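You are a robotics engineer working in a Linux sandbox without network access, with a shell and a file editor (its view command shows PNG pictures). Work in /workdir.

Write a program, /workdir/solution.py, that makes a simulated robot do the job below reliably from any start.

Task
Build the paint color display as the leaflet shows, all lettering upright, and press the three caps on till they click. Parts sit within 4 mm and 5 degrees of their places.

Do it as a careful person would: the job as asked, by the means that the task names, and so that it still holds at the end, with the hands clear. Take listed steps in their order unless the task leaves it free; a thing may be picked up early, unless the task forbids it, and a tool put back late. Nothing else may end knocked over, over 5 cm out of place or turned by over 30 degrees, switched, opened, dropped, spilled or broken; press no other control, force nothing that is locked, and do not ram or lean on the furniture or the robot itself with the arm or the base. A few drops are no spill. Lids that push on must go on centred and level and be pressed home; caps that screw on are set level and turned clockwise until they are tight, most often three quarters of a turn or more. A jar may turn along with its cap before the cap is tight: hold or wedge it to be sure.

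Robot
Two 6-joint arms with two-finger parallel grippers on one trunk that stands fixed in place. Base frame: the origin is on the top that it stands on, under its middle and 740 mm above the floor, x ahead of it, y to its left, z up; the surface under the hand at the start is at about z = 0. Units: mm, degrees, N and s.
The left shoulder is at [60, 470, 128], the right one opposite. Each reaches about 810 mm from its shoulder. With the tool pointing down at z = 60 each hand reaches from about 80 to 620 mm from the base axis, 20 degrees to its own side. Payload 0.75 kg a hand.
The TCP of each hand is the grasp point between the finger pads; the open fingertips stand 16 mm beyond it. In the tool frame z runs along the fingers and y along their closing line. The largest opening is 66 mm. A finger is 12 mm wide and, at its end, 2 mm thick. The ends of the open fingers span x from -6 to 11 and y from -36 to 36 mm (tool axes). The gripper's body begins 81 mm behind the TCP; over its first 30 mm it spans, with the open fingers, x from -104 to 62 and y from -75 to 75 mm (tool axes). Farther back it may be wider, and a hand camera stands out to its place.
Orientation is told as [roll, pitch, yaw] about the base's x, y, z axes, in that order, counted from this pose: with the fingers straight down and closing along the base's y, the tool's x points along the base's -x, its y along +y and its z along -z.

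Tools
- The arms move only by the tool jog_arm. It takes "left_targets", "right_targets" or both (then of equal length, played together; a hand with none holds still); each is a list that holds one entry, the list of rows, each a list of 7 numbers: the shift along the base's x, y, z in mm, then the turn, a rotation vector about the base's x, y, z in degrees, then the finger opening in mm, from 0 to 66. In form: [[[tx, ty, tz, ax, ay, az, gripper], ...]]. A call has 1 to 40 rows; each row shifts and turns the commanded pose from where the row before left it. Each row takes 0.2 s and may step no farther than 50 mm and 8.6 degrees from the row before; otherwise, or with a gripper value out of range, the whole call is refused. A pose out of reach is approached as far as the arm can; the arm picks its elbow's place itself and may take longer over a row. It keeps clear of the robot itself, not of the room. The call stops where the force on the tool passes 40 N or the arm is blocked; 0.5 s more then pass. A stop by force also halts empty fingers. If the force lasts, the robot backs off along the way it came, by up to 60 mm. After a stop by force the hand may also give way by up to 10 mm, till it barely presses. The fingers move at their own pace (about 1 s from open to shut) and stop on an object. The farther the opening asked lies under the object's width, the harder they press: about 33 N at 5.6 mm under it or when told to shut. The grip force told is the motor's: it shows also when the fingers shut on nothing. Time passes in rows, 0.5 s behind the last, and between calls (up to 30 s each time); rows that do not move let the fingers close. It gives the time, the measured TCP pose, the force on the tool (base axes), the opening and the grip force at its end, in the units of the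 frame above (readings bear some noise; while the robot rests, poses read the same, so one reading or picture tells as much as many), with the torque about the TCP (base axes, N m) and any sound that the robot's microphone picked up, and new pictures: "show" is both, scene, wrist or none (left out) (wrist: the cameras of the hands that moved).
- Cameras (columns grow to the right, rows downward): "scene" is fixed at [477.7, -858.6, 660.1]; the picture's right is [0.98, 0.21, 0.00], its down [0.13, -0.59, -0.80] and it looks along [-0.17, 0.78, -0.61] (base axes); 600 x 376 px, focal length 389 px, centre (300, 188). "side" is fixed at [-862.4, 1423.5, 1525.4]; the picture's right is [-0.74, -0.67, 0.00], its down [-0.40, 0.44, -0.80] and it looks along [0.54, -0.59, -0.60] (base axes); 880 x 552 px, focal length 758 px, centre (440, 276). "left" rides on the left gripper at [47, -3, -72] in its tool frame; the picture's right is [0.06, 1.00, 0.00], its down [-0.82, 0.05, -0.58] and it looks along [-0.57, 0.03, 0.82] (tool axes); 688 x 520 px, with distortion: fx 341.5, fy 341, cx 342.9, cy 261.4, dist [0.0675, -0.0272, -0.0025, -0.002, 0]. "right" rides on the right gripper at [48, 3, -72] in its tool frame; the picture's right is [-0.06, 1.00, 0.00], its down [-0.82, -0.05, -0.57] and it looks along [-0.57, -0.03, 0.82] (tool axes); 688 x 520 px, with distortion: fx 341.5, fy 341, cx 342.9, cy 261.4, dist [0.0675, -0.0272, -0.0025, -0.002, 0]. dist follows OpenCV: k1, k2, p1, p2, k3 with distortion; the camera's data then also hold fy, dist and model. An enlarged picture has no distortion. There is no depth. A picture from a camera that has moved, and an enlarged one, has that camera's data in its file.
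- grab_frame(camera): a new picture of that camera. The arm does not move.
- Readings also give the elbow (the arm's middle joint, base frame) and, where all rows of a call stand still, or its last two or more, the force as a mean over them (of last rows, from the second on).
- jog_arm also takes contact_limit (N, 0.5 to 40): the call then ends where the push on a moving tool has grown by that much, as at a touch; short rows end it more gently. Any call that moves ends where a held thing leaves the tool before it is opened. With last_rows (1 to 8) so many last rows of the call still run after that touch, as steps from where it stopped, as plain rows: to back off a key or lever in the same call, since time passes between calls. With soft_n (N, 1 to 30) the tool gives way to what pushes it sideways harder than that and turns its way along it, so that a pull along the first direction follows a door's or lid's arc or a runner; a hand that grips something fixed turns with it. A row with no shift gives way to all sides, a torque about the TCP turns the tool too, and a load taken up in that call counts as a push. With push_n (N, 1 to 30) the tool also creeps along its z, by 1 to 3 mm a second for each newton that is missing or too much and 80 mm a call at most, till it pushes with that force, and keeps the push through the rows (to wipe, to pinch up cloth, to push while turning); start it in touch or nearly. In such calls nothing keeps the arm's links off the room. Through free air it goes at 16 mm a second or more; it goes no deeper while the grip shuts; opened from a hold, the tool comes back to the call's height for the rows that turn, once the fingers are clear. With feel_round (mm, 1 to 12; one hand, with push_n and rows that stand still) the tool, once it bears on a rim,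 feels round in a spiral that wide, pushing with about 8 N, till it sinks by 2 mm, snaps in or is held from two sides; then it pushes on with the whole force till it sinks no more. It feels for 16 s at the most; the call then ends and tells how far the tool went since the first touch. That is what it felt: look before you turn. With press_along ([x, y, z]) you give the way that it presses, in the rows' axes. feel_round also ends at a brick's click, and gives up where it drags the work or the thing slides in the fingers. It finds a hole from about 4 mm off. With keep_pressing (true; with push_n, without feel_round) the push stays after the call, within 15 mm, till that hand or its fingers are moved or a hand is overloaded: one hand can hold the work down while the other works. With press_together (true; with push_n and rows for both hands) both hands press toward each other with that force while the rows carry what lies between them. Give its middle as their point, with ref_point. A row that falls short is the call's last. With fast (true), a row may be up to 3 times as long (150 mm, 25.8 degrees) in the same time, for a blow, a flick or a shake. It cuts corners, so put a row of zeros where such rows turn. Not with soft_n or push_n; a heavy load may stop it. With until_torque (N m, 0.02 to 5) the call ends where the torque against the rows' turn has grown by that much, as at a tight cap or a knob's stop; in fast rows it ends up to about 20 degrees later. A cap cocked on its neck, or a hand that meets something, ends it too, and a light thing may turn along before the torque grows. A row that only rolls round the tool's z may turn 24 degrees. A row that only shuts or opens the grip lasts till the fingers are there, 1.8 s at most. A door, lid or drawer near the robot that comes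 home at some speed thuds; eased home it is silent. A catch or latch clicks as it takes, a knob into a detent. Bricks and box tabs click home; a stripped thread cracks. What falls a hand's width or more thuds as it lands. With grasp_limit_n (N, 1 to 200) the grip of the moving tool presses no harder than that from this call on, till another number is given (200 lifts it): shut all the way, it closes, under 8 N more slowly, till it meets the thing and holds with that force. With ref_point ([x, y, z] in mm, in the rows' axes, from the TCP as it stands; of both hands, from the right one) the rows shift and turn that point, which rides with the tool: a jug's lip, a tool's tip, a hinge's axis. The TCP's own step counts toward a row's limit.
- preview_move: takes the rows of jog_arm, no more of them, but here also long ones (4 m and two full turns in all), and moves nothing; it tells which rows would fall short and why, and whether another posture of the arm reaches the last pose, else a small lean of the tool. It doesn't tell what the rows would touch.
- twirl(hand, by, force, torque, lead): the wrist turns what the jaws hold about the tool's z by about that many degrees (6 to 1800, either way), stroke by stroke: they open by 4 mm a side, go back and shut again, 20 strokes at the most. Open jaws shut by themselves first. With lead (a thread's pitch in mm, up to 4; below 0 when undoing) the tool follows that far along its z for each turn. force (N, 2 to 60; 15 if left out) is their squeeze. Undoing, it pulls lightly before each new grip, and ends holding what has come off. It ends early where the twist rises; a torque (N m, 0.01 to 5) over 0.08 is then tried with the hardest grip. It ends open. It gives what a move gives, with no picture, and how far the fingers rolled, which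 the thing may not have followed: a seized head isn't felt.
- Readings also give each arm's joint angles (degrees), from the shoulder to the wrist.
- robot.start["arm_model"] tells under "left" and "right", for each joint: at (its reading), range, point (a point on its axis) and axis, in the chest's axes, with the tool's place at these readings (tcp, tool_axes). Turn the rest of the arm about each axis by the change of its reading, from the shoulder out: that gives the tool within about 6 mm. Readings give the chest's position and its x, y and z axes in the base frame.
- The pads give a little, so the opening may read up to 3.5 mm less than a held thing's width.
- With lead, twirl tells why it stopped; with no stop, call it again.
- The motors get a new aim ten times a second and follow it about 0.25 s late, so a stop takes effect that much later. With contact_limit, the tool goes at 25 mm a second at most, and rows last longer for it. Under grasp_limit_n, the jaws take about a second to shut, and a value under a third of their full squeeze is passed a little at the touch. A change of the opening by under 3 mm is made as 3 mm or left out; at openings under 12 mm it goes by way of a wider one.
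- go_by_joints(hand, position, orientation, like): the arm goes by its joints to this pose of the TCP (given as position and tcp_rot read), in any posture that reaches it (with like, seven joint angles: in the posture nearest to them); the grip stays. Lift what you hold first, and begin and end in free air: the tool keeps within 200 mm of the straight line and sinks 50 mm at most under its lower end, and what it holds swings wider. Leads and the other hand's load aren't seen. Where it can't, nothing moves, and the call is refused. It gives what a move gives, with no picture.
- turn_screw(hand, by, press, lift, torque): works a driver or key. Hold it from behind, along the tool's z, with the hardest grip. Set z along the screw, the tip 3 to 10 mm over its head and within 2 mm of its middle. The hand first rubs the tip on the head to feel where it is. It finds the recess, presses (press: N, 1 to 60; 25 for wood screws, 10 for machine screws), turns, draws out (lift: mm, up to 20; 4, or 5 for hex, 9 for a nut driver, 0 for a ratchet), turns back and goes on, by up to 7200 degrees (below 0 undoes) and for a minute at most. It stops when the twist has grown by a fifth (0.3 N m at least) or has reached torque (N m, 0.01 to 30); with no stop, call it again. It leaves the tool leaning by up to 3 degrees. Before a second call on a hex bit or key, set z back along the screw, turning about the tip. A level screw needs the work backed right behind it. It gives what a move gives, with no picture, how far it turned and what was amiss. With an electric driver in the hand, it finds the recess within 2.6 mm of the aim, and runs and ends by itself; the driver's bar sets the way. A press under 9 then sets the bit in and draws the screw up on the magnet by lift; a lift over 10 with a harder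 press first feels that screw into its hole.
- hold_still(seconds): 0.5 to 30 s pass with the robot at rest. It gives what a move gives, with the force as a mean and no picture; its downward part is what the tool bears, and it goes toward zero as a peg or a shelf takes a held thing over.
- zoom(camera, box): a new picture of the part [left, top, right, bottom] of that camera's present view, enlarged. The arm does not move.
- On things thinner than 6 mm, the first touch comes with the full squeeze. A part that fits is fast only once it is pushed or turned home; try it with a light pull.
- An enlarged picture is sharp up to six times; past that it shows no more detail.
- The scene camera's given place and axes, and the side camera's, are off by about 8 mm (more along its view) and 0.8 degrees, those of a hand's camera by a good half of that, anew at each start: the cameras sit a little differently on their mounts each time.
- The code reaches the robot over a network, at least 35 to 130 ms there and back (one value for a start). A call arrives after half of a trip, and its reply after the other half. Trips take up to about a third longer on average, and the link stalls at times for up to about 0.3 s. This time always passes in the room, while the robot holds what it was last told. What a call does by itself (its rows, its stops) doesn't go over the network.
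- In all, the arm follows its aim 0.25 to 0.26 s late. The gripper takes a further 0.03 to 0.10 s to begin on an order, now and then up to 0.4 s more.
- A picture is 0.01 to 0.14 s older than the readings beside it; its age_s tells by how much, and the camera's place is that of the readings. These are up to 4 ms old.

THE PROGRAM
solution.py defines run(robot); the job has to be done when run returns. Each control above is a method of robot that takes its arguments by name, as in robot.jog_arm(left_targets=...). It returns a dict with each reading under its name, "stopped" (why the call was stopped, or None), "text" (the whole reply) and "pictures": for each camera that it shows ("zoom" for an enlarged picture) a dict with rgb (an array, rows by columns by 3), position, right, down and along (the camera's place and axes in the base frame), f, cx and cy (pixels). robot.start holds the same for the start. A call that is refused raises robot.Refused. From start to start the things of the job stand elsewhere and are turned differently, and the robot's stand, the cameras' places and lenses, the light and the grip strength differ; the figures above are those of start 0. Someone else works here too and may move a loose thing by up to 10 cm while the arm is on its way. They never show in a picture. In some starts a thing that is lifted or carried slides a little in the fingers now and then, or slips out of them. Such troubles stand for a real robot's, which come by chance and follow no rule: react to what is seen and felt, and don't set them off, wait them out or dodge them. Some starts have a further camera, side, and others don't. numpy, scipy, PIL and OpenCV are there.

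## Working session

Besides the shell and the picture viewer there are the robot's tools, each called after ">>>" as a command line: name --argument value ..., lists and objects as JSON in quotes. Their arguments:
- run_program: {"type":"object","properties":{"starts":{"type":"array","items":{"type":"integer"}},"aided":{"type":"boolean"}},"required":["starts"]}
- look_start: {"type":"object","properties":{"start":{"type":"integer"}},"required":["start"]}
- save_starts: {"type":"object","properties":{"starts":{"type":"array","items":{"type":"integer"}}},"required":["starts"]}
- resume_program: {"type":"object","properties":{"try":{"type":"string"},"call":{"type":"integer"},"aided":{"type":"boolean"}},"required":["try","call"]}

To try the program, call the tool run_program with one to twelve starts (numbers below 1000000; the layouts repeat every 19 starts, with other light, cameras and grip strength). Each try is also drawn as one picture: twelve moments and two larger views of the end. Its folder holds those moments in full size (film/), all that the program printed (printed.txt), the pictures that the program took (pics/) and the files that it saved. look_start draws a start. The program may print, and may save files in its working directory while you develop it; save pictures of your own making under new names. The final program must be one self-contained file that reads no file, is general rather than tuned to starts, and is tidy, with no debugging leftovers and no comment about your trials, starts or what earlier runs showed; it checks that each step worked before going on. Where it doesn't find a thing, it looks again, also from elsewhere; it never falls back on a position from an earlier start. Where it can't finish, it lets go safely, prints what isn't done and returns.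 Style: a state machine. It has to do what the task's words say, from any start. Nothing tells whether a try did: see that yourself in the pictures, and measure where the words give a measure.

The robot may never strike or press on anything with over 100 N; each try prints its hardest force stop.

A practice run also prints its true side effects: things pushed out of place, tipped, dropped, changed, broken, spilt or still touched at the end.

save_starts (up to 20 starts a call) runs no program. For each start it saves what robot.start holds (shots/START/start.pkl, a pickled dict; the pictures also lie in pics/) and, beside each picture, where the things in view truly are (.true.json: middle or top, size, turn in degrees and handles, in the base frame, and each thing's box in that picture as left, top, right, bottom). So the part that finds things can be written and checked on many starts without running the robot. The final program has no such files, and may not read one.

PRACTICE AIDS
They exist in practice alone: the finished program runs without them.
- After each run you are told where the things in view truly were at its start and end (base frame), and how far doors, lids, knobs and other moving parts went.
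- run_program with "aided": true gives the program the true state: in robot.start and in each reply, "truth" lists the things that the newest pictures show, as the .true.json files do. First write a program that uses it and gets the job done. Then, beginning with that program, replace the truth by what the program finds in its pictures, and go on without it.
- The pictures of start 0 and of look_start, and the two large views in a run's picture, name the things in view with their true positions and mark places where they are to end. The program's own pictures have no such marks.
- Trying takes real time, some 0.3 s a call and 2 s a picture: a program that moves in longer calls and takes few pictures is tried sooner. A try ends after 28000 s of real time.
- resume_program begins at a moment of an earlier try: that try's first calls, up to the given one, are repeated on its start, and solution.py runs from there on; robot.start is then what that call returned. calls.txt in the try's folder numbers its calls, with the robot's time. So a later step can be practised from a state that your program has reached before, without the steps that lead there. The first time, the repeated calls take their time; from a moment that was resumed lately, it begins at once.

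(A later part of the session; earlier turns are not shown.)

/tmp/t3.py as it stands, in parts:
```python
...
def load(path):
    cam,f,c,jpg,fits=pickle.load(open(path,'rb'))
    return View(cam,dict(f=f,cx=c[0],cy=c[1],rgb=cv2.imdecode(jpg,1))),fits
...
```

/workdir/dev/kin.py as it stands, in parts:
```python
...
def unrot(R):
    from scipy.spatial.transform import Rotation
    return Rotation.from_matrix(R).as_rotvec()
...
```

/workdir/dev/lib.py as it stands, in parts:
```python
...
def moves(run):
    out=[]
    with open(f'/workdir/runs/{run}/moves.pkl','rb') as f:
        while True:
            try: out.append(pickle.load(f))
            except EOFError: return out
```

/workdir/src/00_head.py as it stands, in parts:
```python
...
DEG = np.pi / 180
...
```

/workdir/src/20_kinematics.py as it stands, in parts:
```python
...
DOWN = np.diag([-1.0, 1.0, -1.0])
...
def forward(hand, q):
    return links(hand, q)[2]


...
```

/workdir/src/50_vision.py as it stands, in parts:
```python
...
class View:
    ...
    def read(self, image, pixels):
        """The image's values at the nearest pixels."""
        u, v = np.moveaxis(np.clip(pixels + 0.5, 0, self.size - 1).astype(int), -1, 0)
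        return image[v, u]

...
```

>>> run_program --starts '[570079,570239,570259,570279,570299,570319,570339,570359,570379]' --aided true

```text
start 570079: the program ran to its end; ended at 1863 s after 918 calls; force stops 0; side effects: none; picture: runs/054_start570079/film.png
truly, at the start (base frame, mm): display plinth middle [364.0, -18.0, 17.0], turned -89.0 degrees; title sign middle [525.0, -322.0, 16.0], turned 101.0 degrees; top rail middle [243.0, 65.0, 6.0], turned 93.0 degrees; grooved post middle [443.0, -218.0, 93.0], turned -84.0 degrees; grooved post middle [451.0, -283.0, 93.0], turned -84.0 degrees; grooved post middle [458.0, -349.0, 93.0], turned -84.0 degrees; red sample slat middle [234.0, 395.0, 16.0], turned -106.0 degrees; orange sample slat middle [123.0, 176.0, 16.0], turned -37.0 degrees; yellow sample slat middle [458.0, 211.0, 16.0], turned -130.0 degrees; white sample slat middle [172.0, 247.0, 16.0], turned 10.0 degrees; black sample slat middle [520.0, 401.0, 16.0], turned 167.0 degrees; blue sample slat middle [139.0, -1.0, 16.0], turned 140.0 degrees; green sample slat middle [634.0, 269.0, 16.0], turned 7.0 degrees; pink sample slat middle [424.0, 149.0, 16.0], turned 173.0 degrees; china post cap middle [257.0, -190.0, 12.0], turned 131.0 degrees; china post cap middle [287.0, -359.0, 12.0], turned 10.0 degrees
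truly, at the end (base frame, mm): display plinth middle [364.0, -18.0, 17.0], turned -89.0 degrees; title sign middle [332.0, -18.0, 38.0], turned 92.0 degrees; top rail middle [378.0, -18.0, 170.0], turned 91.0 degrees; grooved post middle [378.0, -18.0, 99.0], turned -88.0 degrees; grooved post middle [381.0, -118.0, 99.0], turned -88.0 degrees; grooved post middle [376.0, 82.0, 99.0], turned -89.0 degrees; red sample slat middle [377.0, 33.0, 50.0], turned 91.0 degrees; orange sample slat middle [377.0, 32.0, 82.0], turned 91.0 degrees; yellow sample slat middle [377.0, 32.0, 114.0], turned 92.0 degrees; white sample slat middle [377.0, 32.0, 146.0], turned 92.0 degrees; black sample slat middle [379.0, -67.0, 50.0], turned 92.0 degrees; blue sample slat middle [380.0, -68.0, 82.0], turned 92.0 degrees; green sample slat middle [380.0, -68.0, 114.0], turned 92.0 degrees; pink sample slat middle [380.0, -68.0, 146.0], turned 92.0 degrees; china post cap middle [381.0, -118.0, 188.0], turned -74.0 degrees; china post cap middle [378.0, -18.0, 188.0], turned -154.0 degrees

start 570239: the program ran to its end; ended at 1647 s after 842 calls; force stops 0; side effects: none; picture: runs/054_start570239/film.png
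truly, at the start (base frame, mm): display plinth middle [340.0, 33.0, 17.0], turned -83.0 degrees; title sign middle [508.0, -272.0, 16.0], turned 96.0 degrees; top rail middle [223.0, 45.0, 6.0], turned 87.0 degrees; grooved post middle [426.0, -185.0, 93.0], turned -94.0 degrees; grooved post middle [422.0, -251.0, 93.0], turned -94.0 degrees; grooved post middle [418.0, -317.0, 93.0], turned -94.0 degrees; red sample slat middle [143.0, 139.0, 16.0], turned -98.0 degrees; orange sample slat middle [376.0, 424.0, 22.0], turned -90.0 degrees; yellow sample slat middle [365.0, 559.0, 16.0], turned -120.0 degrees; white sample slat middle [64.0, 169.0, 16.0], turned -8.0 degrees; black sample slat middle [503.0, 503.0, 16.0], turned -73.0 degrees; blue sample slat middle [445.0, 165.0, 16.0], turned 80.0 degrees; green sample slat middle [192.0, 355.0, 16.0], turned 72.0 degrees; pink sample slat middle [569.0, 312.0, 16.0], turned 125.0 degrees; china post cap middle [173.0, -97.0, 12.0], turned -3.0 degrees; china post cap middle [240.0, -226.0, 12.0], turned 176.0 degrees
truly, at the end (base frame, mm): display plinth middle [340.0, 33.0, 17.0], turned -83.0 degrees; title sign middle [309.0, 28.0, 38.0], turned 97.0 degrees; top rail middle [354.0, 34.0, 170.0], turned -83.0 degrees; grooved post middle [354.0, 34.0, 99.0], turned -83.0 degrees; grooved post middle [366.0, -65.0, 99.0], turned -82.0 degrees; grooved post middle [341.0, 134.0, 99.0], turned -82.0 degrees; red sample slat middle [347.0, 84.0, 50.0], turned 97.0 degrees; orange sample slat middle [348.0, 84.0, 82.0], turned 97.0 degrees; yellow sample slat middle [348.0, 84.0, 114.0], turned 97.0 degrees; white sample slat middle [348.0, 83.0, 146.0], turned 97.0 degrees; black sample slat middle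 [360.0, -15.0, 50.0], turned 97.0 degrees; blue sample slat middle [360.0, -15.0, 82.0], turned 97.0 degrees; green sample slat middle [360.0, -15.0, 114.0], turned -83.0 degrees; pink sample slat middle [360.0, -15.0, 146.0], turned 97.0 degrees; china post cap middle [341.0, 134.0, 188.0], turned 138.0 degrees; china post cap middle [354.0, 34.0, 188.0], turned -76.0 degrees

start 570259: the program ran to its end; ended at 2882 s after 1427 calls; force stops 0; side effects: none; picture: runs/054_start570259/film.png
truly, at the start (base frame, mm): display plinth middle [413.0, -84.0, 17.0], turned 88.0 degrees; title sign middle [277.0, -97.0, 28.0], turned 162.0 degrees; top rail middle [268.0, -132.0, 6.0], turned 90.0 degrees; grooved post middle [320.0, -309.0, 93.0], turned -90.0 degrees; grooved post middle [320.0, -375.0, 93.0], turned -90.0 degrees; grooved post middle [320.0, -441.0, 93.0], turned -90.0 degrees; red sample slat middle [240.0, 190.0, 16.0], turned 72.0 degrees; orange sample slat middle [135.0, 304.0, 16.0], turned 175.0 degrees; yellow sample slat middle [452.0, 91.0, 5.0], turned 13.0 degrees; white sample slat middle [292.0, 274.0, 22.0], turned -90.0 degrees; black sample slat middle [139.0, 159.0, 16.0], turned 96.0 degrees; blue sample slat middle [489.0, 363.0, 16.0], turned -30.0 degrees; green sample slat middle [253.0, 55.0, 16.0], turned 137.0 degrees; pink sample slat middle [552.0, 231.0, 16.0], turned 76.0 degrees; china post cap middle [129.0, -13.0, 12.0], turned -100.0 degrees; china post cap middle [518.0, -428.0, 12.0], turned -20.0 degrees
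truly, at the end (base frame, mm): display plinth middle [413.0, -84.0, 17.0], turned 88.0 degrees; title sign middle [155.0, -131.0, 16.0], turned -61.0 degrees; top rail middle [399.0, -84.0, 170.0], turned 88.0 degrees; grooved post middle [395.0, -183.0, 99.0], turned 88.0 degrees; grooved post middle [399.0, -83.0, 99.0], turned 88.0 degrees; grooved post middle [402.0, 17.0, 99.0], turned -92.0 degrees; red sample slat middle [397.0, -133.0, 50.0], turned 88.0 degrees; orange sample slat middle [397.0, -134.0, 82.0], turned 88.0 degrees; yellow sample slat middle [397.0, -134.0, 114.0], turned 88.0 degrees; white sample slat middle [397.0, -134.0, 146.0], turned 88.0 degrees; black sample slat middle [400.0, -34.0, 50.0], turned 88.0 degrees; blue sample slat middle [401.0, -34.0, 82.0], turned -92.0 degrees; green sample slat middle [401.0, -34.0, 114.0], turned 88.0 degrees; pink sample slat middle [400.0, -34.0, 146.0], turned 88.0 degrees; china post cap middle [395.0, -183.0, 188.0], turned 60.0 degrees; china post cap middle [402.0, 17.0, 188.0], turned -73.0 degrees

start 570279: the program ran to its end; ended at 1792 s after 878 calls; force stops 0; side effects: none; picture: runs/054_start570279/film.png
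truly, at the start (base frame, mm): display plinth middle [251.0, -14.0, 17.0], turned -92.0 degrees; title sign middle [60.0, -195.0, 16.0], turned -153.0 degrees; top rail middle [83.0, -16.0, 6.0], turned -89.0 degrees; grooved post middle [390.0, -230.0, 93.0], turned -102.0 degrees; grooved post middle [376.0, -294.0, 93.0], turned -102.0 degrees; grooved post middle [362.0, -359.0, 93.0], turned -102.0 degrees; red sample slat middle [497.0, 355.0, 16.0], turned -29.0 degrees; orange sample slat middle [119.0, 219.0, 16.0], turned 89.0 degrees; yellow sample slat middle [53.0, 230.0, 16.0], turned 67.0 degrees; white sample slat middle [153.0, 65.0, 16.0], turned -98.0 degrees; black sample slat middle [481.0, 244.0, 16.0], turned -3.0 degrees; blue sample slat middle [350.0, -20.0, 16.0], turned 102.0 degrees; green sample slat middle [283.0, 449.0, 16.0], turned -37.0 degrees; pink sample slat middle [142.0, -63.0, 16.0], turned 106.0 degrees; china post cap middle [421.0, -483.0, 12.0], turned -128.0 degrees; china post cap middle [159.0, -153.0, 12.0], turned -64.0 degrees
truly, at the end (base frame, mm): display plinth middle [251.0, -14.0, 17.0], turned -92.0 degrees; title sign middle [220.0, -13.0, 38.0], turned 88.0 degrees; top rail middle [265.0, -15.0, 170.0], turned -92.0 degrees; grooved post middle [265.0, -15.0, 99.0], turned 88.0 degrees; grooved post middle [261.0, -115.0, 99.0], turned 89.0 degrees; grooved post middle [270.0, 85.0, 99.0], turned -92.0 degrees; red sample slat middle [268.0, 35.0, 50.0], turned 88.0 degrees; orange sample slat middle [268.0, 35.0, 82.0], turned -92.0 degrees; yellow sample slat middle [268.0, 35.0, 114.0], turned -92.0 degrees; white sample slat middle [268.0, 36.0, 146.0], turned -92.0 degrees; black sample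 slat middle [263.0, -65.0, 50.0], turned -92.0 degrees; blue sample slat middle [264.0, -65.0, 82.0], turned 88.0 degrees; green sample slat middle [264.0, -64.0, 114.0], turned 88.0 degrees; pink sample slat middle [263.0, -64.0, 146.0], turned 88.0 degrees; china post cap middle [265.0, -15.0, 188.0], turned 97.0 degrees; china post cap middle [270.0, 85.0, 188.0], turned 5.0 degrees

start 570299: the program ran to its end; ended at 1641 s after 811 calls; force stops 0; side effects: none; picture: runs/054_start570299/film.png
truly, at the start (base frame, mm): display plinth middle [355.0, 70.0, 17.0], turned -90.0 degrees; title sign middle [268.0, -219.0, 16.0], turned -173.0 degrees; top rail middle [145.0, 51.0, 6.0], turned -68.0 degrees; grooved post middle [466.0, -177.0, 93.0], turned -79.0 degrees; grooved post middle [478.0, -242.0, 93.0], turned -79.0 degrees; grooved post middle [490.0, -307.0, 93.0], turned -79.0 degrees; red sample slat middle [334.0, 316.0, 22.0], turned -90.0 degrees; orange sample slat middle [540.0, 509.0, 16.0], turned 165.0 degrees; yellow sample slat middle [474.0, 370.0, 16.0], turned 75.0 degrees; white sample slat middle [225.0, 430.0, 16.0], turned -92.0 degrees; black sample slat middle [470.0, 118.0, 16.0], turned 40.0 degrees; blue sample slat middle [476.0, 244.0, 16.0], turned -99.0 degrees; green sample slat middle [546.0, 365.0, 16.0], turned 108.0 degrees; pink sample slat middle [183.0, 301.0, 16.0], turned 86.0 degrees; china post cap middle [447.0, -44.0, 12.0], turned 118.0 degrees; china post cap middle [220.0, -363.0, 12.0], turned 40.0 degrees
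truly, at the end (base frame, mm): display plinth middle [355.0, 70.0, 17.0], turned -90.0 degrees; title sign middle [323.0, 70.0, 38.0], turned -90.0 degrees; top rail middle [369.0, 70.0, 170.0], turned 90.0 degrees; grooved post middle [369.0, -30.0, 99.0], turned -90.0 degrees; grooved post middle [369.0, 70.0, 99.0], turned -90.0 degrees; grooved post middle [369.0, 170.0, 99.0], turned -90.0 degrees; red sample slat middle [369.0, 120.0, 50.0], turned -90.0 degrees; orange sample slat middle [369.0, 121.0, 82.0], turned -90.0 degrees; yellow sample slat middle [369.0, 121.0, 114.0], turned -90.0 degrees; white sample slat middle [369.0, 121.0, 146.0], turned 90.0 degrees; black sample slat middle [369.0, 20.0, 50.0], turned 90.0 degrees; blue sample slat middle [369.0, 21.0, 82.0], turned -90.0 degrees; green sample slat middle [369.0, 21.0, 114.0], turned 90.0 degrees; pink sample slat middle [369.0, 21.0, 146.0], turned -89.0 degrees; china post cap middle [369.0, -30.0, 188.0], turned 69.0 degrees; china post cap middle [369.0, 70.0, 188.0], turned -78.0 degrees

start 570319: the program ran to its end; ended at 1632 s after 786 calls; force stops 0; side effects: none; picture: runs/054_start570319/film.png
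truly, at the start (base frame, mm): display plinth middle [216.0, -173.0, 17.0], turned -66.0 degrees; title sign middle [476.0, -85.0, 16.0], turned 65.0 degrees; top rail middle [181.0, 108.0, 6.0], turned 84.0 degrees; grooved post middle [430.0, -225.0, 93.0], turned -94.0 degrees; grooved post middle [426.0, -291.0, 93.0], turned -94.0 degrees; grooved post middle [422.0, -357.0, 93.0], turned -94.0 degrees; red sample slat middle [376.0, 135.0, 5.0], turned 175.0 degrees; orange sample slat middle [179.0, 337.0, 16.0], turned -16.0 degrees; yellow sample slat middle [274.0, 144.0, 16.0], turned 129.0 degrees; white sample slat middle [374.0, 450.0, 16.0], turned -40.0 degrees; black sample slat middle [484.0, 191.0, 16.0], turned 179.0 degrees; blue sample slat middle [394.0, 68.0, 16.0], turned 106.0 degrees; green sample slat middle [473.0, 371.0, 16.0], turned -85.0 degrees; pink sample slat middle [269.0, 35.0, 16.0], turned -67.0 degrees; china post cap middle [286.0, -398.0, 12.0], turned 179.0 degrees; china post cap middle [185.0, -367.0, 12.0], turned -122.0 degrees
truly, at the end (base frame, mm): display plinth middle [216.0, -173.0, 17.0], turned -66.0 degrees; title sign middle [187.0, -186.0, 38.0], turned -66.0 degrees; top rail middle [229.0, -167.0, 170.0], turned 114.0 degrees; grooved post middle [188.0, -76.0, 99.0], turned -66.0 degrees; grooved post middle [229.0, -167.0, 99.0], turned -66.0 degrees; grooved post middle [270.0, -258.0, 99.0], turned -66.0 degrees; red sample slat middle [209.0, -121.0, 50.0], turned 114.0 degrees; orange sample slat middle [209.0, -121.0, 82.0], turned 114.0 degrees; yellow sample slat middle [208.0, -121.0, 114.0], turned -66.0 degrees; white sample slat middle [209.0, -122.0, 146.0], turned 114.0 degrees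; black sample slat middle [250.0, -213.0, 50.0], turned 114.0 degrees; blue sample slat middle [250.0, -213.0, 82.0], turned 114.0 degrees; green sample slat middle [249.0, -212.0, 114.0], turned -66.0 degrees; pink sample slat middle [249.0, -212.0, 146.0], turned 114.0 degrees; china post cap middle [229.0, -167.0, 188.0], turned 8.0 degrees; china post cap middle [270.0, -258.0, 188.0], turned 59.0 degrees

start 570339: the program ran to its end; ended at 1749 s after 892 calls; force stops 0; side effects: none; picture: runs/054_start570339/film.png
truly, at the start (base frame, mm): display plinth middle [349.0, -6.0, 17.0], turned -76.0 degrees; title sign middle [189.0, -26.0, 4.0], turned -102.0 degrees; top rail middle [177.0, 71.0, 6.0], turned -122.0 degrees; grooved post middle [327.0, -207.0, 93.0], turned -84.0 degrees; grooved post middle [334.0, -273.0, 93.0], turned -84.0 degrees; grooved post middle [340.0, -339.0, 93.0], turned -84.0 degrees; red sample slat middle [284.0, 266.0, 22.0], turned -90.0 degrees; orange sample slat middle [326.0, 374.0, 22.0], turned -90.0 degrees; yellow sample slat middle [471.0, 310.0, 16.0], turned 37.0 degrees; white sample slat middle [294.0, 493.0, 16.0], turned -42.0 degrees; black sample slat middle [505.0, 404.0, 16.0], turned 149.0 degrees; blue sample slat middle [467.0, 86.0, 16.0], turned -101.0 degrees; green sample slat middle [173.0, 341.0, 16.0], turned 51.0 degrees; pink sample slat middle [72.0, 217.0, 16.0], turned 159.0 degrees; china post cap middle [181.0, -236.0, 12.0], turned -26.0 degrees; china post cap middle [329.0, -466.0, 12.0], turned -47.0 degrees
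truly, at the end (base frame, mm): display plinth middle [349.0, -6.0, 17.0], turned -76.0 degrees; title sign middle [318.0, -13.0, 38.0], turned -76.0 degrees; top rail middle [363.0, -2.0, 170.0], turned -76.0 degrees; grooved post middle [363.0, -2.0, 99.0], turned -76.0 degrees; grooved post middle [386.0, -100.0, 99.0], turned -76.0 degrees; grooved post middle [339.0, 95.0, 99.0], turned -76.0 degrees; red sample slat middle [351.0, 46.0, 50.0], turned 104.0 degrees; orange sample slat middle [351.0, 46.0, 82.0], turned 103.0 degrees; yellow sample slat middle [351.0, 47.0, 114.0], turned -76.0 degrees; white sample slat middle [351.0, 47.0, 146.0], turned 104.0 degrees; black sample slat middle [375.0, -51.0, 50.0], turned 104.0 degrees; blue sample slat middle [375.0, -50.0, 82.0], turned 104.0 degrees; green sample slat middle [375.0, -51.0, 114.0], turned -76.0 degrees; pink sample slat middle [375.0, -51.0, 146.0], turned -76.0 degrees; china post cap middle [339.0, 95.0, 188.0], turned 125.0 degrees; china post cap middle [363.0, -2.0, 188.0], turned 100.0 degrees

start 570359: the program ran to its end; ended at 1598 s after 830 calls; force stops 0; side effects: none; picture: runs/054_start570359/film.png
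truly, at the start (base frame, mm): display plinth middle [304.0, 62.0, 17.0], turned -92.0 degrees; title sign middle [121.0, -74.0, 16.0], turned -111.0 degrees; top rail middle [191.0, 63.0, 6.0], turned -93.0 degrees; grooved post middle [386.0, -138.0, 93.0], turned -90.0 degrees; grooved post middle [386.0, -204.0, 93.0], turned -90.0 degrees; grooved post middle [386.0, -270.0, 93.0], turned -90.0 degrees; red sample slat middle [126.0, 151.0, 16.0], turned -88.0 degrees; orange sample slat middle [347.0, 240.0, 16.0], turned -6.0 degrees; yellow sample slat middle [425.0, 130.0, 16.0], turned 178.0 degrees; white sample slat middle [242.0, 424.0, 22.0], turned -90.0 degrees; black sample slat middle [438.0, 274.0, 16.0], turned 94.0 degrees; blue sample slat middle [237.0, 537.0, 16.0], turned 174.0 degrees; green sample slat middle [151.0, 283.0, 16.0], turned -91.0 degrees; pink sample slat middle [533.0, 326.0, 16.0], turned -171.0 degrees; china post cap middle [202.0, -135.0, 12.0], turned 156.0 degrees; china post cap middle [99.0, -319.0, 12.0], turned -126.0 degrees
truly, at the end (base frame, mm): display plinth middle [304.0, 62.0, 17.0], turned -92.0 degrees; title sign middle [272.0, 62.0, 38.0], turned -92.0 degrees; top rail middle [318.0, 61.0, 170.0], turned 88.0 degrees; grooved post middle [318.0, 61.0, 99.0], turned -92.0 degrees; grooved post middle [314.0, -39.0, 99.0], turned -92.0 degrees; grooved post middle [322.0, 161.0, 99.0], turned -92.0 degrees; red sample slat middle [319.0, 111.0, 50.0], turned 88.0 degrees; orange sample slat middle [320.0, 111.0, 82.0], turned 88.0 degrees; yellow sample slat middle [320.0, 111.0, 114.0], turned 88.0 degrees; white sample slat middle [320.0, 111.0, 146.0], turned 88.0 degrees; black sample slat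 middle [316.0, 11.0, 50.0], turned -92.0 degrees; blue sample slat middle [316.0, 11.0, 82.0], turned -92.0 degrees; green sample slat middle [316.0, 11.0, 114.0], turned 88.0 degrees; pink sample slat middle [316.0, 11.0, 146.0], turned 88.0 degrees; china post cap middle [322.0, 161.0, 188.0], turned -13.0 degrees; china post cap middle [314.0, -39.0, 188.0], turned 17.0 degrees

start 570379: the program ran to its end; ended at 1605 s after 806 calls; force stops 0; side effects: none; picture: runs/054_start570379/film.png
truly, at the start (base frame, mm): display plinth middle [336.0, 25.0, 17.0], turned -85.0 degrees; title sign middle [525.0, -332.0, 16.0], turned 81.0 degrees; top rail middle [227.0, -30.0, 6.0], turned -89.0 degrees; grooved post middle [313.0, -250.0, 93.0], turned -55.0 degrees; grooved post middle [351.0, -304.0, 93.0], turned -55.0 degrees; grooved post middle [389.0, -357.0, 93.0], turned -55.0 degrees; red sample slat middle [498.0, 288.0, 16.0], turned -81.0 degrees; orange sample slat middle [524.0, 369.0, 16.0], turned -166.0 degrees; yellow sample slat middle [481.0, 111.0, 16.0], turned 34.0 degrees; white sample slat middle [208.0, 277.0, 16.0], turned -168.0 degrees; black sample slat middle [173.0, 124.0, 16.0], turned -76.0 degrees; blue sample slat middle [376.0, 266.0, 22.0], turned -90.0 degrees; green sample slat middle [153.0, 359.0, 16.0], turned 19.0 degrees; pink sample slat middle [176.0, -88.0, 16.0], turned -110.0 degrees; china post cap middle [456.0, -53.0, 12.0], turned -91.0 degrees; china post cap middle [163.0, -191.0, 12.0], turned 66.0 degrees
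truly, at the end (base frame, mm): display plinth middle [337.0, 25.0, 17.0], turned -85.0 degrees; title sign middle [305.0, 21.0, 38.0], turned 95.0 degrees; top rail middle [351.0, 26.0, 170.0], turned -85.0 degrees; grooved post middle [342.0, 126.0, 99.0], turned 95.0 degrees; grooved post middle [351.0, 26.0, 99.0], turned 95.0 degrees; grooved post middle [360.0, -74.0, 99.0], turned -85.0 degrees; red sample slat middle [346.0, 75.0, 50.0], turned 95.0 degrees; orange sample slat middle [346.0, 76.0, 82.0], turned 95.0 degrees; yellow sample slat middle [347.0, 76.0, 114.0], turned -85.0 degrees; white sample slat middle [346.0, 76.0, 146.0], turned -85.0 degrees; black sample slat middle [355.0, -24.0, 50.0], turned -85.0 degrees; blue sample slat middle [355.0, -24.0, 82.0], turned -85.0 degrees; green sample slat middle [355.0, -23.0, 114.0], turned 96.0 degrees; pink sample slat middle [355.0, -23.0, 146.0], turned 95.0 degrees; china post cap middle [351.0, 26.0, 188.0], turned -159.0 degrees; china post cap middle [342.0, 126.0, 188.0], turned 11.0 degrees
```

```bash
cd /workdir; for r in runs/054_*; do [ $r = runs/054_start570259 ] && continue; echo == $r; grep -v '^ *$' $r/printed.txt | grep -E 'REFOUND|Trace|Error|STATE (restart|search|press|shove)|^[a-z]' | cut -c1-120; done; echo; grep -v '^ *$' runs/054_start570259/printed.txt | grep -E 'sign|^[a-z]|ACCORD' | grep -v -E ' pic|TRUTH' | cut -c1-130 | head -70
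```

```text
== runs/054_start570079
the post does not come into line
the display is built
== runs/054_start570239
the display is built
== runs/054_start570279
the white is not home yet
[538 1058s] STATE press 9 white cpu 120
the sign did not enter
the display is built
== runs/054_start570299
the display is built
== runs/054_start570319
the display is built
== runs/054_start570339
the orange has slid in the fingers
the fingers missed the sign
the display is built
== runs/054_start570359
the white has slid in the fingers
the display is built
== runs/054_start570379
the display is built

[84 116s] ACCORD 0.73
[629 1286s] STATE set_down 11 rail sign? sign 0.0 Rx1p1 table Rx0p0 cpu 144
the right arm stopped: right hand out of reach, approached as far as the arm can
the cap is not seen over its place
the cap is not seen over its place
not done: cap, sign
```

```bash
cd /workdir; grep -v '^ *$' runs/054_start570259/printed.txt | awk -F'[][ ]' '$2>=690 || /^[a-z]/' | grep -v -E ' pic|among' | cut -c1-150 | head -90
```

```text
[695 1433s] SIGHTS [False, True, True]
[695 1433s] in hand [-0.34  0.01 -0.  ] [ 0.04  0.42 -0.01]
[713 1454s] aligned 0.93 h 10.7 sd [0.55 0.48 0.36]
[715 1455s] seen: depth 8.0 [ 0.95  0.1  -7.98]
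[716 1457s] down: height 0.1 release 0.0
[718 1464s] SOUND heard snap
[721 1469s] STATE check 12 cap cpu 157
[722 1469s] CHECK [-0.1   0.27  0.    0.    0.   -0.  ]
[722 1469s] TRUTH plinth [413.0, -84.0, 17.0] 88.0 top[1,14,153]y0t0 grooved[-100,15,82]y0t0 grooved[1,14,82]y0t0 grooved[100,14,82]y0t0 red[-50,14,33
[734 1492s] STATE hover 13 cap cap 0.3 Rx1p16 seat  cpu 160
[747 1541s] SIGHTS [False, True, True]
[747 1541s] in hand [-0.29 -0.   -0.27] [-0.01 -0.25  0.  ]
[751 1546s] aligned 0.33 h 8.9 sd [0.46 0.29 0.29]
[753 1547s] seen: depth 8.8 [-0.25  0.38 -8.8 ]
[754 1550s] down: height 1.3 release 0.0
[756 1556s] SOUND heard snap
[759 1562s] STATE check 13 cap cpu 164
[760 1562s] CHECK [-0.04  0.09 -0.   -0.   -0.   -0.  ]
[760 1562s] TRUTH plinth [413.0, -84.0, 17.0] 88.0 top[1,14,153]y0t0 grooved[-100,15,82]y0t0 grooved[1,14,82]y0t0 grooved[101,15,82]y0t0 red[-50,14,33
[772 1590s] STATE hover 14 cap cap 0.4 Rx-0p30 seat  cpu 166
[785 1630s] SIGHTS [False, True, True]
[785 1630s] in hand [-0.18  0.    0.05] [0.01 0.27 0.01]
[791 1638s] aligned 0.06 h 15.5 sd [0.38 0.37 0.2 ]
[793 1639s] seen: depth 9.4 [ 0.77  0.95 -9.38]
[794 1641s] down: height 2.0 release 0.0
[797 1651s] SOUND heard snap
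[799 1654s] 
the right arm stopped: right hand out of reach, approached as far as the arm can
[799 1654s] STATE recover 14 cap cpu 167
[804 1656s] STATE hover 14 cap cap 0.1 Rx-0p31 seat  cpu 168
[825 1696s] SIGHTS [False, False, False, False, False]
[825 1696s] 
the cap is not seen over its place
[825 1696s] STATE recover 14 cap cpu 175
[829 1696s] STATE hover 14 cap cap 0.1 Rx-0p31 seat  cpu 176
[848 1729s] SIGHTS [False, False, False, False, False]
[848 1729s] 
the cap is not seen over its place
[848 1729s] STATE recover 14 cap cpu 180
[852 1729s] STATE set_down 14 cap cap? cap 0.8 Rx-0p31 table Lx0p0 cpu 182
[860 1758s] STATE search 14 cap cpu 183
[927 1882s] STATE search 14 cap cpu 197
[995 2020s] STATE search 14 cap cpu 213
[1056 2140s] STATE search 14 cap cpu 226
[1119 2261s] STATE search 14 cap cpu 242
[1174 2377s] STATE search 14 cap cpu 256
[1235 2498s] STATE search 14 cap cpu 273
[1293 2614s] STATE search 14 cap cpu 286
[1357 2739s] STATE search 14 cap cpu 302
[1425 2879s] STATE let_go 14 cap cpu 320
[1425 2879s] STATE finish 14 cap cpu 320
[1427 2882s] STATE report 14 cap cpu 321
not done: cap, sign
[1427 2882s] END 2589s wall
```

```bash
cd /workdir; sed -n 70,200p src/60_motion.py; python - <<'E'
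import pickle,numpy as np
np.set_printoptions(precision=1,suppress=True,linewidth=200)
for run,lo,hi in (('054_start570259',793,801),):
    with open(f'runs/{run}/moves.pkl','rb') as f:
        try:
            while 1:
                m=pickle.load(f)
                if lo<=m['call']<=hi: print(m['call'],m['why'],m['opt'],m['grip'],m['width'],'aim',np.degrees(m['aims'][-1]),'q1',np.degrees(m['q1']),m['raw'])
        except EOFError: pass
E
grep -n "LIMITS\|def joint_room" -A2 src/20_kinematics.py | head -20
```

```text
    def _aims(self, hand, path, here):
        """The aims for a path; a joint that turns round first gets time to take up its slack."""
        aims, way = [], self.way[hand]
        for q in path:
            turned = np.where(abs(q - here) > 1e-4, q > here, way).astype(int)
            if not aims and (turned != way).any():
                aims += [here + 0.85 * self._lead(hand, here, turned) + 0.15 * self._lead(hand, here, way)] * 2
            way, here = turned, q
            aims.append(q + self._lead(hand, q, way))
        self.way[hand] = way
        return aims + aims[-1:] * 2

    def follow(self, hand, path, free=True):
        """Goes through joint readings, one for each row.  In free air the leads are trimmed."""
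        start = self.belief.joints[hand]
        self._play(hand, self._aims(hand, path, start))
        if free and self.anchored[hand]:
            late = path[-1] - path[len(path) * 3 // 4 - 1] if len(path) > 1 else path[-1] - start
            clear = (abs(late) > 0.25 * DEG) & ((late > 0) == self.way[hand])
            short = np.clip(path[-1] - self.belief.joints[hand], -0.5 * DEG, 0.5 * DEG)
            self.trim[hand][self.way[hand], np.arange(6)] += 0.25 * short * clear

    def sweep(self, hand, corners, pace):
        """Goes straight in the joints from corner to corner, by at most `pace` mm a row."""
        path, here = [], self.belief.joints[hand]
        for corner in corners:
            shares = np.linspace(0, 1, 9)
            poses = [forward(hand, here + s * (corner - here)) for s in shares]
            far, turned = np.max([apart(a, b) for a, b in zip(poses, poses[1:])], 0) * 8
            count = int(1.3 * max(far / pace, turned / (8 * DEG))) + 2
            t = np.arange(1, count + 1) / count
            path += [here + s * (corner - here) for s in t - 0.3 * np.sin(2 * np.pi * t) / (2 * np.pi)] + [corner]
            here = corner
        self.follow(hand, path[:-1])

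    def line(self, hand, start, goal, pace):
        """The joint readings along a straight line of the tool."""
        step, spin = goal[:3, 3] - start[:3, 3], unrot(start[:3, :3].T @ goal[:3, :3])
        count = int(max(np.linalg.norm(step) / pace, np.linalg.norm(spin) / (0.4 * pace * DEG))) + 1
        path = [self.belief.joints_for(hand, pose(start[:3, :3] @ rot(spin * s), start[:3, 3] + step * s))
                for s in np.arange(1, count + 1) / count]
        if min(joint_room(q) for q in path) < -4 * DEG:
            raise Setback(f"the {hand} arm cannot reach that far")
        return path

    def slide(self, hand, goal, pace=8.0, free=True):
        self.follow(hand, self.line(hand, self.belief.tool(hand), goal, pace), free)

    def _nudge(self, hand, change):
        """Turns some joints a little; the aims of the others go to where friction holds them."""
        here = self.belief.joints[hand]
        way = self.way[hand] = np.where(change == 0, self.way[hand], change > 0).astype(int)
        leads = self._leads(here) + self.fine[hand]
        aim = here + np.where(change == 0, leads.mean(0), change + leads[way, np.arange(6)])
        self._play(hand, [(aim + self.aim[hand]) / 2, aim, aim])

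    def relax(self, hand):
        self._nudge(hand, np.zeros(6))

    def swung(self, hand, points, height, q=None):
        """Joint readings with the shoulder turned till the tool's points are at a height."""
        q = (self.belief.joints[hand] if q is None else q).copy()
        for _ in range(3):
            _, _, tool, axes, pivots = self.belief.true_links(hand, q)
            middle = apply(tool, points).mean(0)
            q[1] += (height - middle[2]) / np.cross(axes[1], middle - pivots[1])[2]
        return q

    def swing(self, hand, points, height):
        """Raises or lowers points of the tool by the shoulder alone, which keeps them in line."""
        self._nudge(hand, self.swung(hand, points, height) - self.belief.joints[hand])

    def align(self, hand, goal, points, within, above=None, tries=18):
        """Corrects the other joints till a swing brings the tool's points onto the goal's.

        The points stay at their height, or that far above the goal.  The joints move by jerks,
        so the wrist's, with their short levers, do most of it.  Gives the miss that is left.
        """
        wanted = apply(goal, points)
        level = apply(self.belief.tool(hand), points)[:, 2].mean() if above is None else wanted[:, 2].mean() + above
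        for attempt in range(tries + 1):
            _, _, tool, axes, pivots = self.belief.true_links(hand, self.swung(hand, points, wanted[:, 2].mean()))
            at = apply(tool, points)
            miss = np.linalg.norm((wanted - at) * [1, 1, 0.5], axis=1).max()
            tilt = unrot(goal[:3, :3] @ tool[:3, :3].T)
            if miss < within + 0.06 * max(attempt - 4, 0) and np.linalg.norm(tilt) < 1.2 * DEG or attempt == tries:
                return miss
            J = np.cross(axes[:, None], at - pivots[:, None]).reshape(6, -1).T / np.sqrt(len(points))
            change = self._fewest_joints(np.vstack([J, 25 * axes.T]),
                                         np.r_[(wanted - at).ravel() / np.sqrt(len(points)), 25 * tilt])
            change[1] = self._keep_height(hand, points, change, level)
            meant = self.belief.joints[hand] + change
            self._nudge(hand, change)
            gains = np.where((np.arange(2)[:, None] == self.way[hand]) | (change == 0), 0.2, 0.06)
            self.fine[hand] += gains * np.clip(meant - self.belief.joints[hand], -0.5 * DEG, 0.5 * DEG)

    @staticmethod
    def _fewest_joints(J, error):
        """The change of the joints that removes an error best, given that each one that moves adds its own."""
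        lever, best = np.linalg.norm(J, axis=0) * [1, 0, 1, 1, 1, 1], (np.inf, None)
        for chosen in filter(any, itertools.product((False, True), repeat=5)):
            moving, change = np.array([chosen[0], True, *chosen[1:]]), np.zeros(6)
            change[moving] = np.linalg.solve(J[:, moving].T @ J[:, moving] + 100 * np.eye(moving.sum()),
                                             J[:, moving].T @ error)
            cost = ((J @ change - error) ** 2).sum() + ((0.07 * DEG * lever[moving]) ** 2).sum()
            best = min(best, (cost, change), key=lambda entry: entry[0])
        return best[1]

    def _keep_height(self, hand, points, change, level):
        """The shoulder's turn that keeps the points near a level while the other joints change."""
        _, _, tool, axes, pivots = self.belief.true_links(hand)
        middle = apply(tool, points).mean(0)
        rise = np.cross(axes, middle - pivots)[:, 2]
        gained = middle[2] - level + rise @ change - rise[1] * change[1]
        return 0.0 if -2 < gained < 3 else -gained / rise[1]

    def push(self, hand, force):
        """Presses straight down for a few seconds."""
        self._play(hand, [self.aim[hand]] * 14, push_n=force, press_along=[0, 0, -1])
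        self.aim[hand], self.anchored[hand] = self.belief.joints[hand], False

    def set_grip(self, hand, opening):
        """Opens or shuts the fingers and returns the opening that they come to."""
        self.grip[hand] = opening
        self._play(hand, [self.aim[hand]] * 2)
        return self.belief.opening[hand]
794 follow<slide {} 0.0 21.3 aim [  59.5   25.4   62.   -12.4   60.8 -154.5] q1 [  59.5   27.6   61.8  -12.3   61.  -154.6] [59.4, 27.6, 0.0, 61.8, -12.3, 61.0, -154.6]
795 push<_snap {'push_n': 10, 'press_along': [0, 0, -1]} 0.0 21.3 aim [  59.5   25.4   62.   -12.4   60.8 -154.5] q1 [  59.5   26.    65.3  -13.    56.8 -153.6] [59.5, 26.0, 0.0, 65.3, -13.0, 56.8, -153.6]
796 push<_snap {'push_n': 16, 'press_along': [0, 0, -1]} 0.0 21.3 aim [  59.5   26.    65.3  -13.    56.8 -153.6] q1 [  59.5   24.8   68.1  -13.8   53.3 -152.6] [59.5, 24.8, 0.0, 68.1, -13.8, 53.3, -152.6]
797 push<_snap {'push_n': 22, 'press_along': [0, 0, -1]} 0.0 21.3 aim [  59.5   24.8   68.1  -13.8   53.3 -152.6] q1 [  59.5   24.2   70.4  -14.6   50.2 -151.6] [59.5, 24.1, 0.0, 70.4, -14.6, 50.2, -151.6]
798 _nudge<relax {} 0.0 21.3 aim [  59.4   22.8   69.8  -14.5   50.4 -151.8] q1 [  59.5   24.1   70.4  -14.4   50.3 -152. ] [59.5, 24.0, 0.0, 70.5, -14.4, 50.3, -152.0]
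799 set_grip<release {} 50.8 51.3 aim [  59.4   22.8   69.8  -14.5   50.4 -151.8] q1 [  59.6   24.    70.4  -14.4   50.2 -152.1] [59.7, 24.0, 0.0, 70.4, -14.4, 50.2, -152.1]
800 follow<slide {} 50.8 51.3 aim [  59.7   21.3   65.7  -13.5   54.3 -153.4] q1 [  59.6   21.9   72.4  -14.4   49.1 -151.8] [59.6, 21.9, 0.0, 72.4, -14.4, 49.1, -151.8]
56:def joint_room(q):
57-    """How far the joints are from the ends of the ranges in use; negative beyond them."""
58-    return -1.0 if q is None else min((q - JOINT_LOW).min(), (JOINT_HIGH - q).min())
```

```bash
cd /workdir; sed -n '795,802p' runs/054_start570259/calls.txt | cut -c1-330; grep -v '^ *$' runs/053_start570159/printed.txt | grep -B6 -A5 'out of reach' | grep -v ' pic' | cut -c1-140; cat > /tmp/t4.py <<'E'
exec(open('/workdir/dev/lib.py').read())
def moves(run):
    out=[]
    with open(f'/workdir/runs/{run}/moves.pkl','rb') as f:
        try:
            while 1: out.append(pickle.load(f))
        except EOFError: return out
for m in moves('054_start570259'):
    if 793<=m['call']<=801 or 715<=m['call']<=721 or 753<=m['call']<=759:
        T=forward(m['hand'],m['q1']); print(m['call'],m['why'],T[:3,3],(unrot(T[:3,:3]@DOWN)/DEG),m['force'],m['torque'])
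E
python /tmp/t4.py; grep -l 'out of reach' runs/*/printed.txt
```

```text
795 1644.4 s jog_arm
796 1647.8 s jog_arm
797 1651.2 s jog_arm
798 1652.4 s jog_arm
799 1654.0 s jog_arm
800 1656.4 s jog_arm
801 1656.5 s zoom
802 1656.7 s zoom
[743 1512s] 
the right arm stopped: right hand out of reach, approached as far as the arm can
[743 1512s] STATE recover 15 sign cpu 133
716 follow<slide [ 393.38 -177.42  196.29] [ -4.44  -2.13 136.16] [2.1, 2.5, 16.5] [-0.07, 0.14, 0.01]
717 push<_snap [ 392.79 -177.61  196.4 ] [ -4.36  -1.96 136.22] [-1.1, 1.1, 9.8] [0.0, 0.01, 0.04]
718 push<_snap [ 393.08 -177.61  193.  ] [ -4.74  -2.5  136.1 ] [-0.1, 3.3, 17.4] [-0.17, 0.11, -0.04]
719 _nudge<relax [ 392.58 -177.63  193.18] [ -4.4   -2.54 136.2 ] [2.6, 3.6, 8.9] [-0.15, 0.07, -0.04]
720 set_grip<release [ 392.88 -177.74  192.99] [ -4.58  -2.63 136.21] [2.2, 2.3, 4.2] [-0.07, 0.13, -0.02]
721 follow<slide [ 392.02 -180.32  232.61] [ -4.66  -1.7  136.24] [-4.6, -4.0, -1.9] [0.03, -0.09, -0.01]
754 follow<slide [389.08 -77.12 198.41] [  25.65    2.26 -171.38] [2.9, 4.5, 3.0] [-0.04, 0.03, -0.03]
755 push<_snap [388.9  -78.19 198.11] [  27.77    4.56 -171.36] [1.5, 4.6, 11.5] [-0.07, 0.05, 0.01]
756 push<_snap [389.51 -78.11 197.  ] [  29.37    6.16 -171.13] [2.1, 3.1, 17.9] [-0.09, 0.01, -0.02]
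757 _nudge<relax [389.3  -78.41 197.21] [  29.36    6.16 -171.03] [3.1, 5.1, 8.8] [-0.03, -0.01, -0.05]
758 set_grip<release [388.41 -79.53 195.58] [  28.52    6.23 -171.44] [1.1, 1.8, 0.9] [0.05, -0.11, 0.04]
759 follow<slide [388.06 -83.24 233.27] [  27.33    5.1  -171.92] [-2.9, -4.4, -3.0] [0.08, -0.09, 0.02]
794 follow<slide [392.01  19.37 199.89] [  39.03   14.38 -138.21] [3.6, 5.2, 3.4] [-0.11, 0.06, 0.0]
795 push<_snap [391.91  19.51 199.39] [  41.43   16.2  -137.57] [1.7, 3.3, 10.8] [-0.12, 0.0, -0.02]
796 push<_snap [392.29  19.87 198.39] [  43.55   17.68 -137.  ] [2.1, 3.1, 16.4] [-0.01, -0.01, 0.01]
797 push<_snap [393.48  20.35 195.7 ] [  45.32   18.88 -136.58] [0.4, 1.4, 24.4] [-0.06, -0.03, -0.08]
798 _nudge<relax [392.96  20.03 195.9 ] [  45.14   18.83 -136.36] [1.4, 2.7, 14.4] [0.13, -0.23, 0.0]
799 set_grip<release [391.79  21.2  196.91] [  45.24   19.   -136.08] [0.3, 0.0, 0.1] [0.07, -0.05, 0.04]
800 follow<slide [388.69  16.27 205.8 ] [  46.27   20.19 -135.88] [0.6, 1.2, -2.3] [0.09, -0.05, -0.01]
runs/003_start0/printed.txt
runs/006_start0/printed.txt
runs/027_start45/printed.txt
runs/035_start65/printed.txt
runs/037_start28/printed.txt
runs/038_start84/printed.txt
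runs/038_start86/printed.txt
runs/042_start57007/printed.txt
runs/047_start167/printed.txt
runs/049_start418007/printed.txt
runs/053_start570159/printed.txt
runs/054_start570259/printed.txt
```

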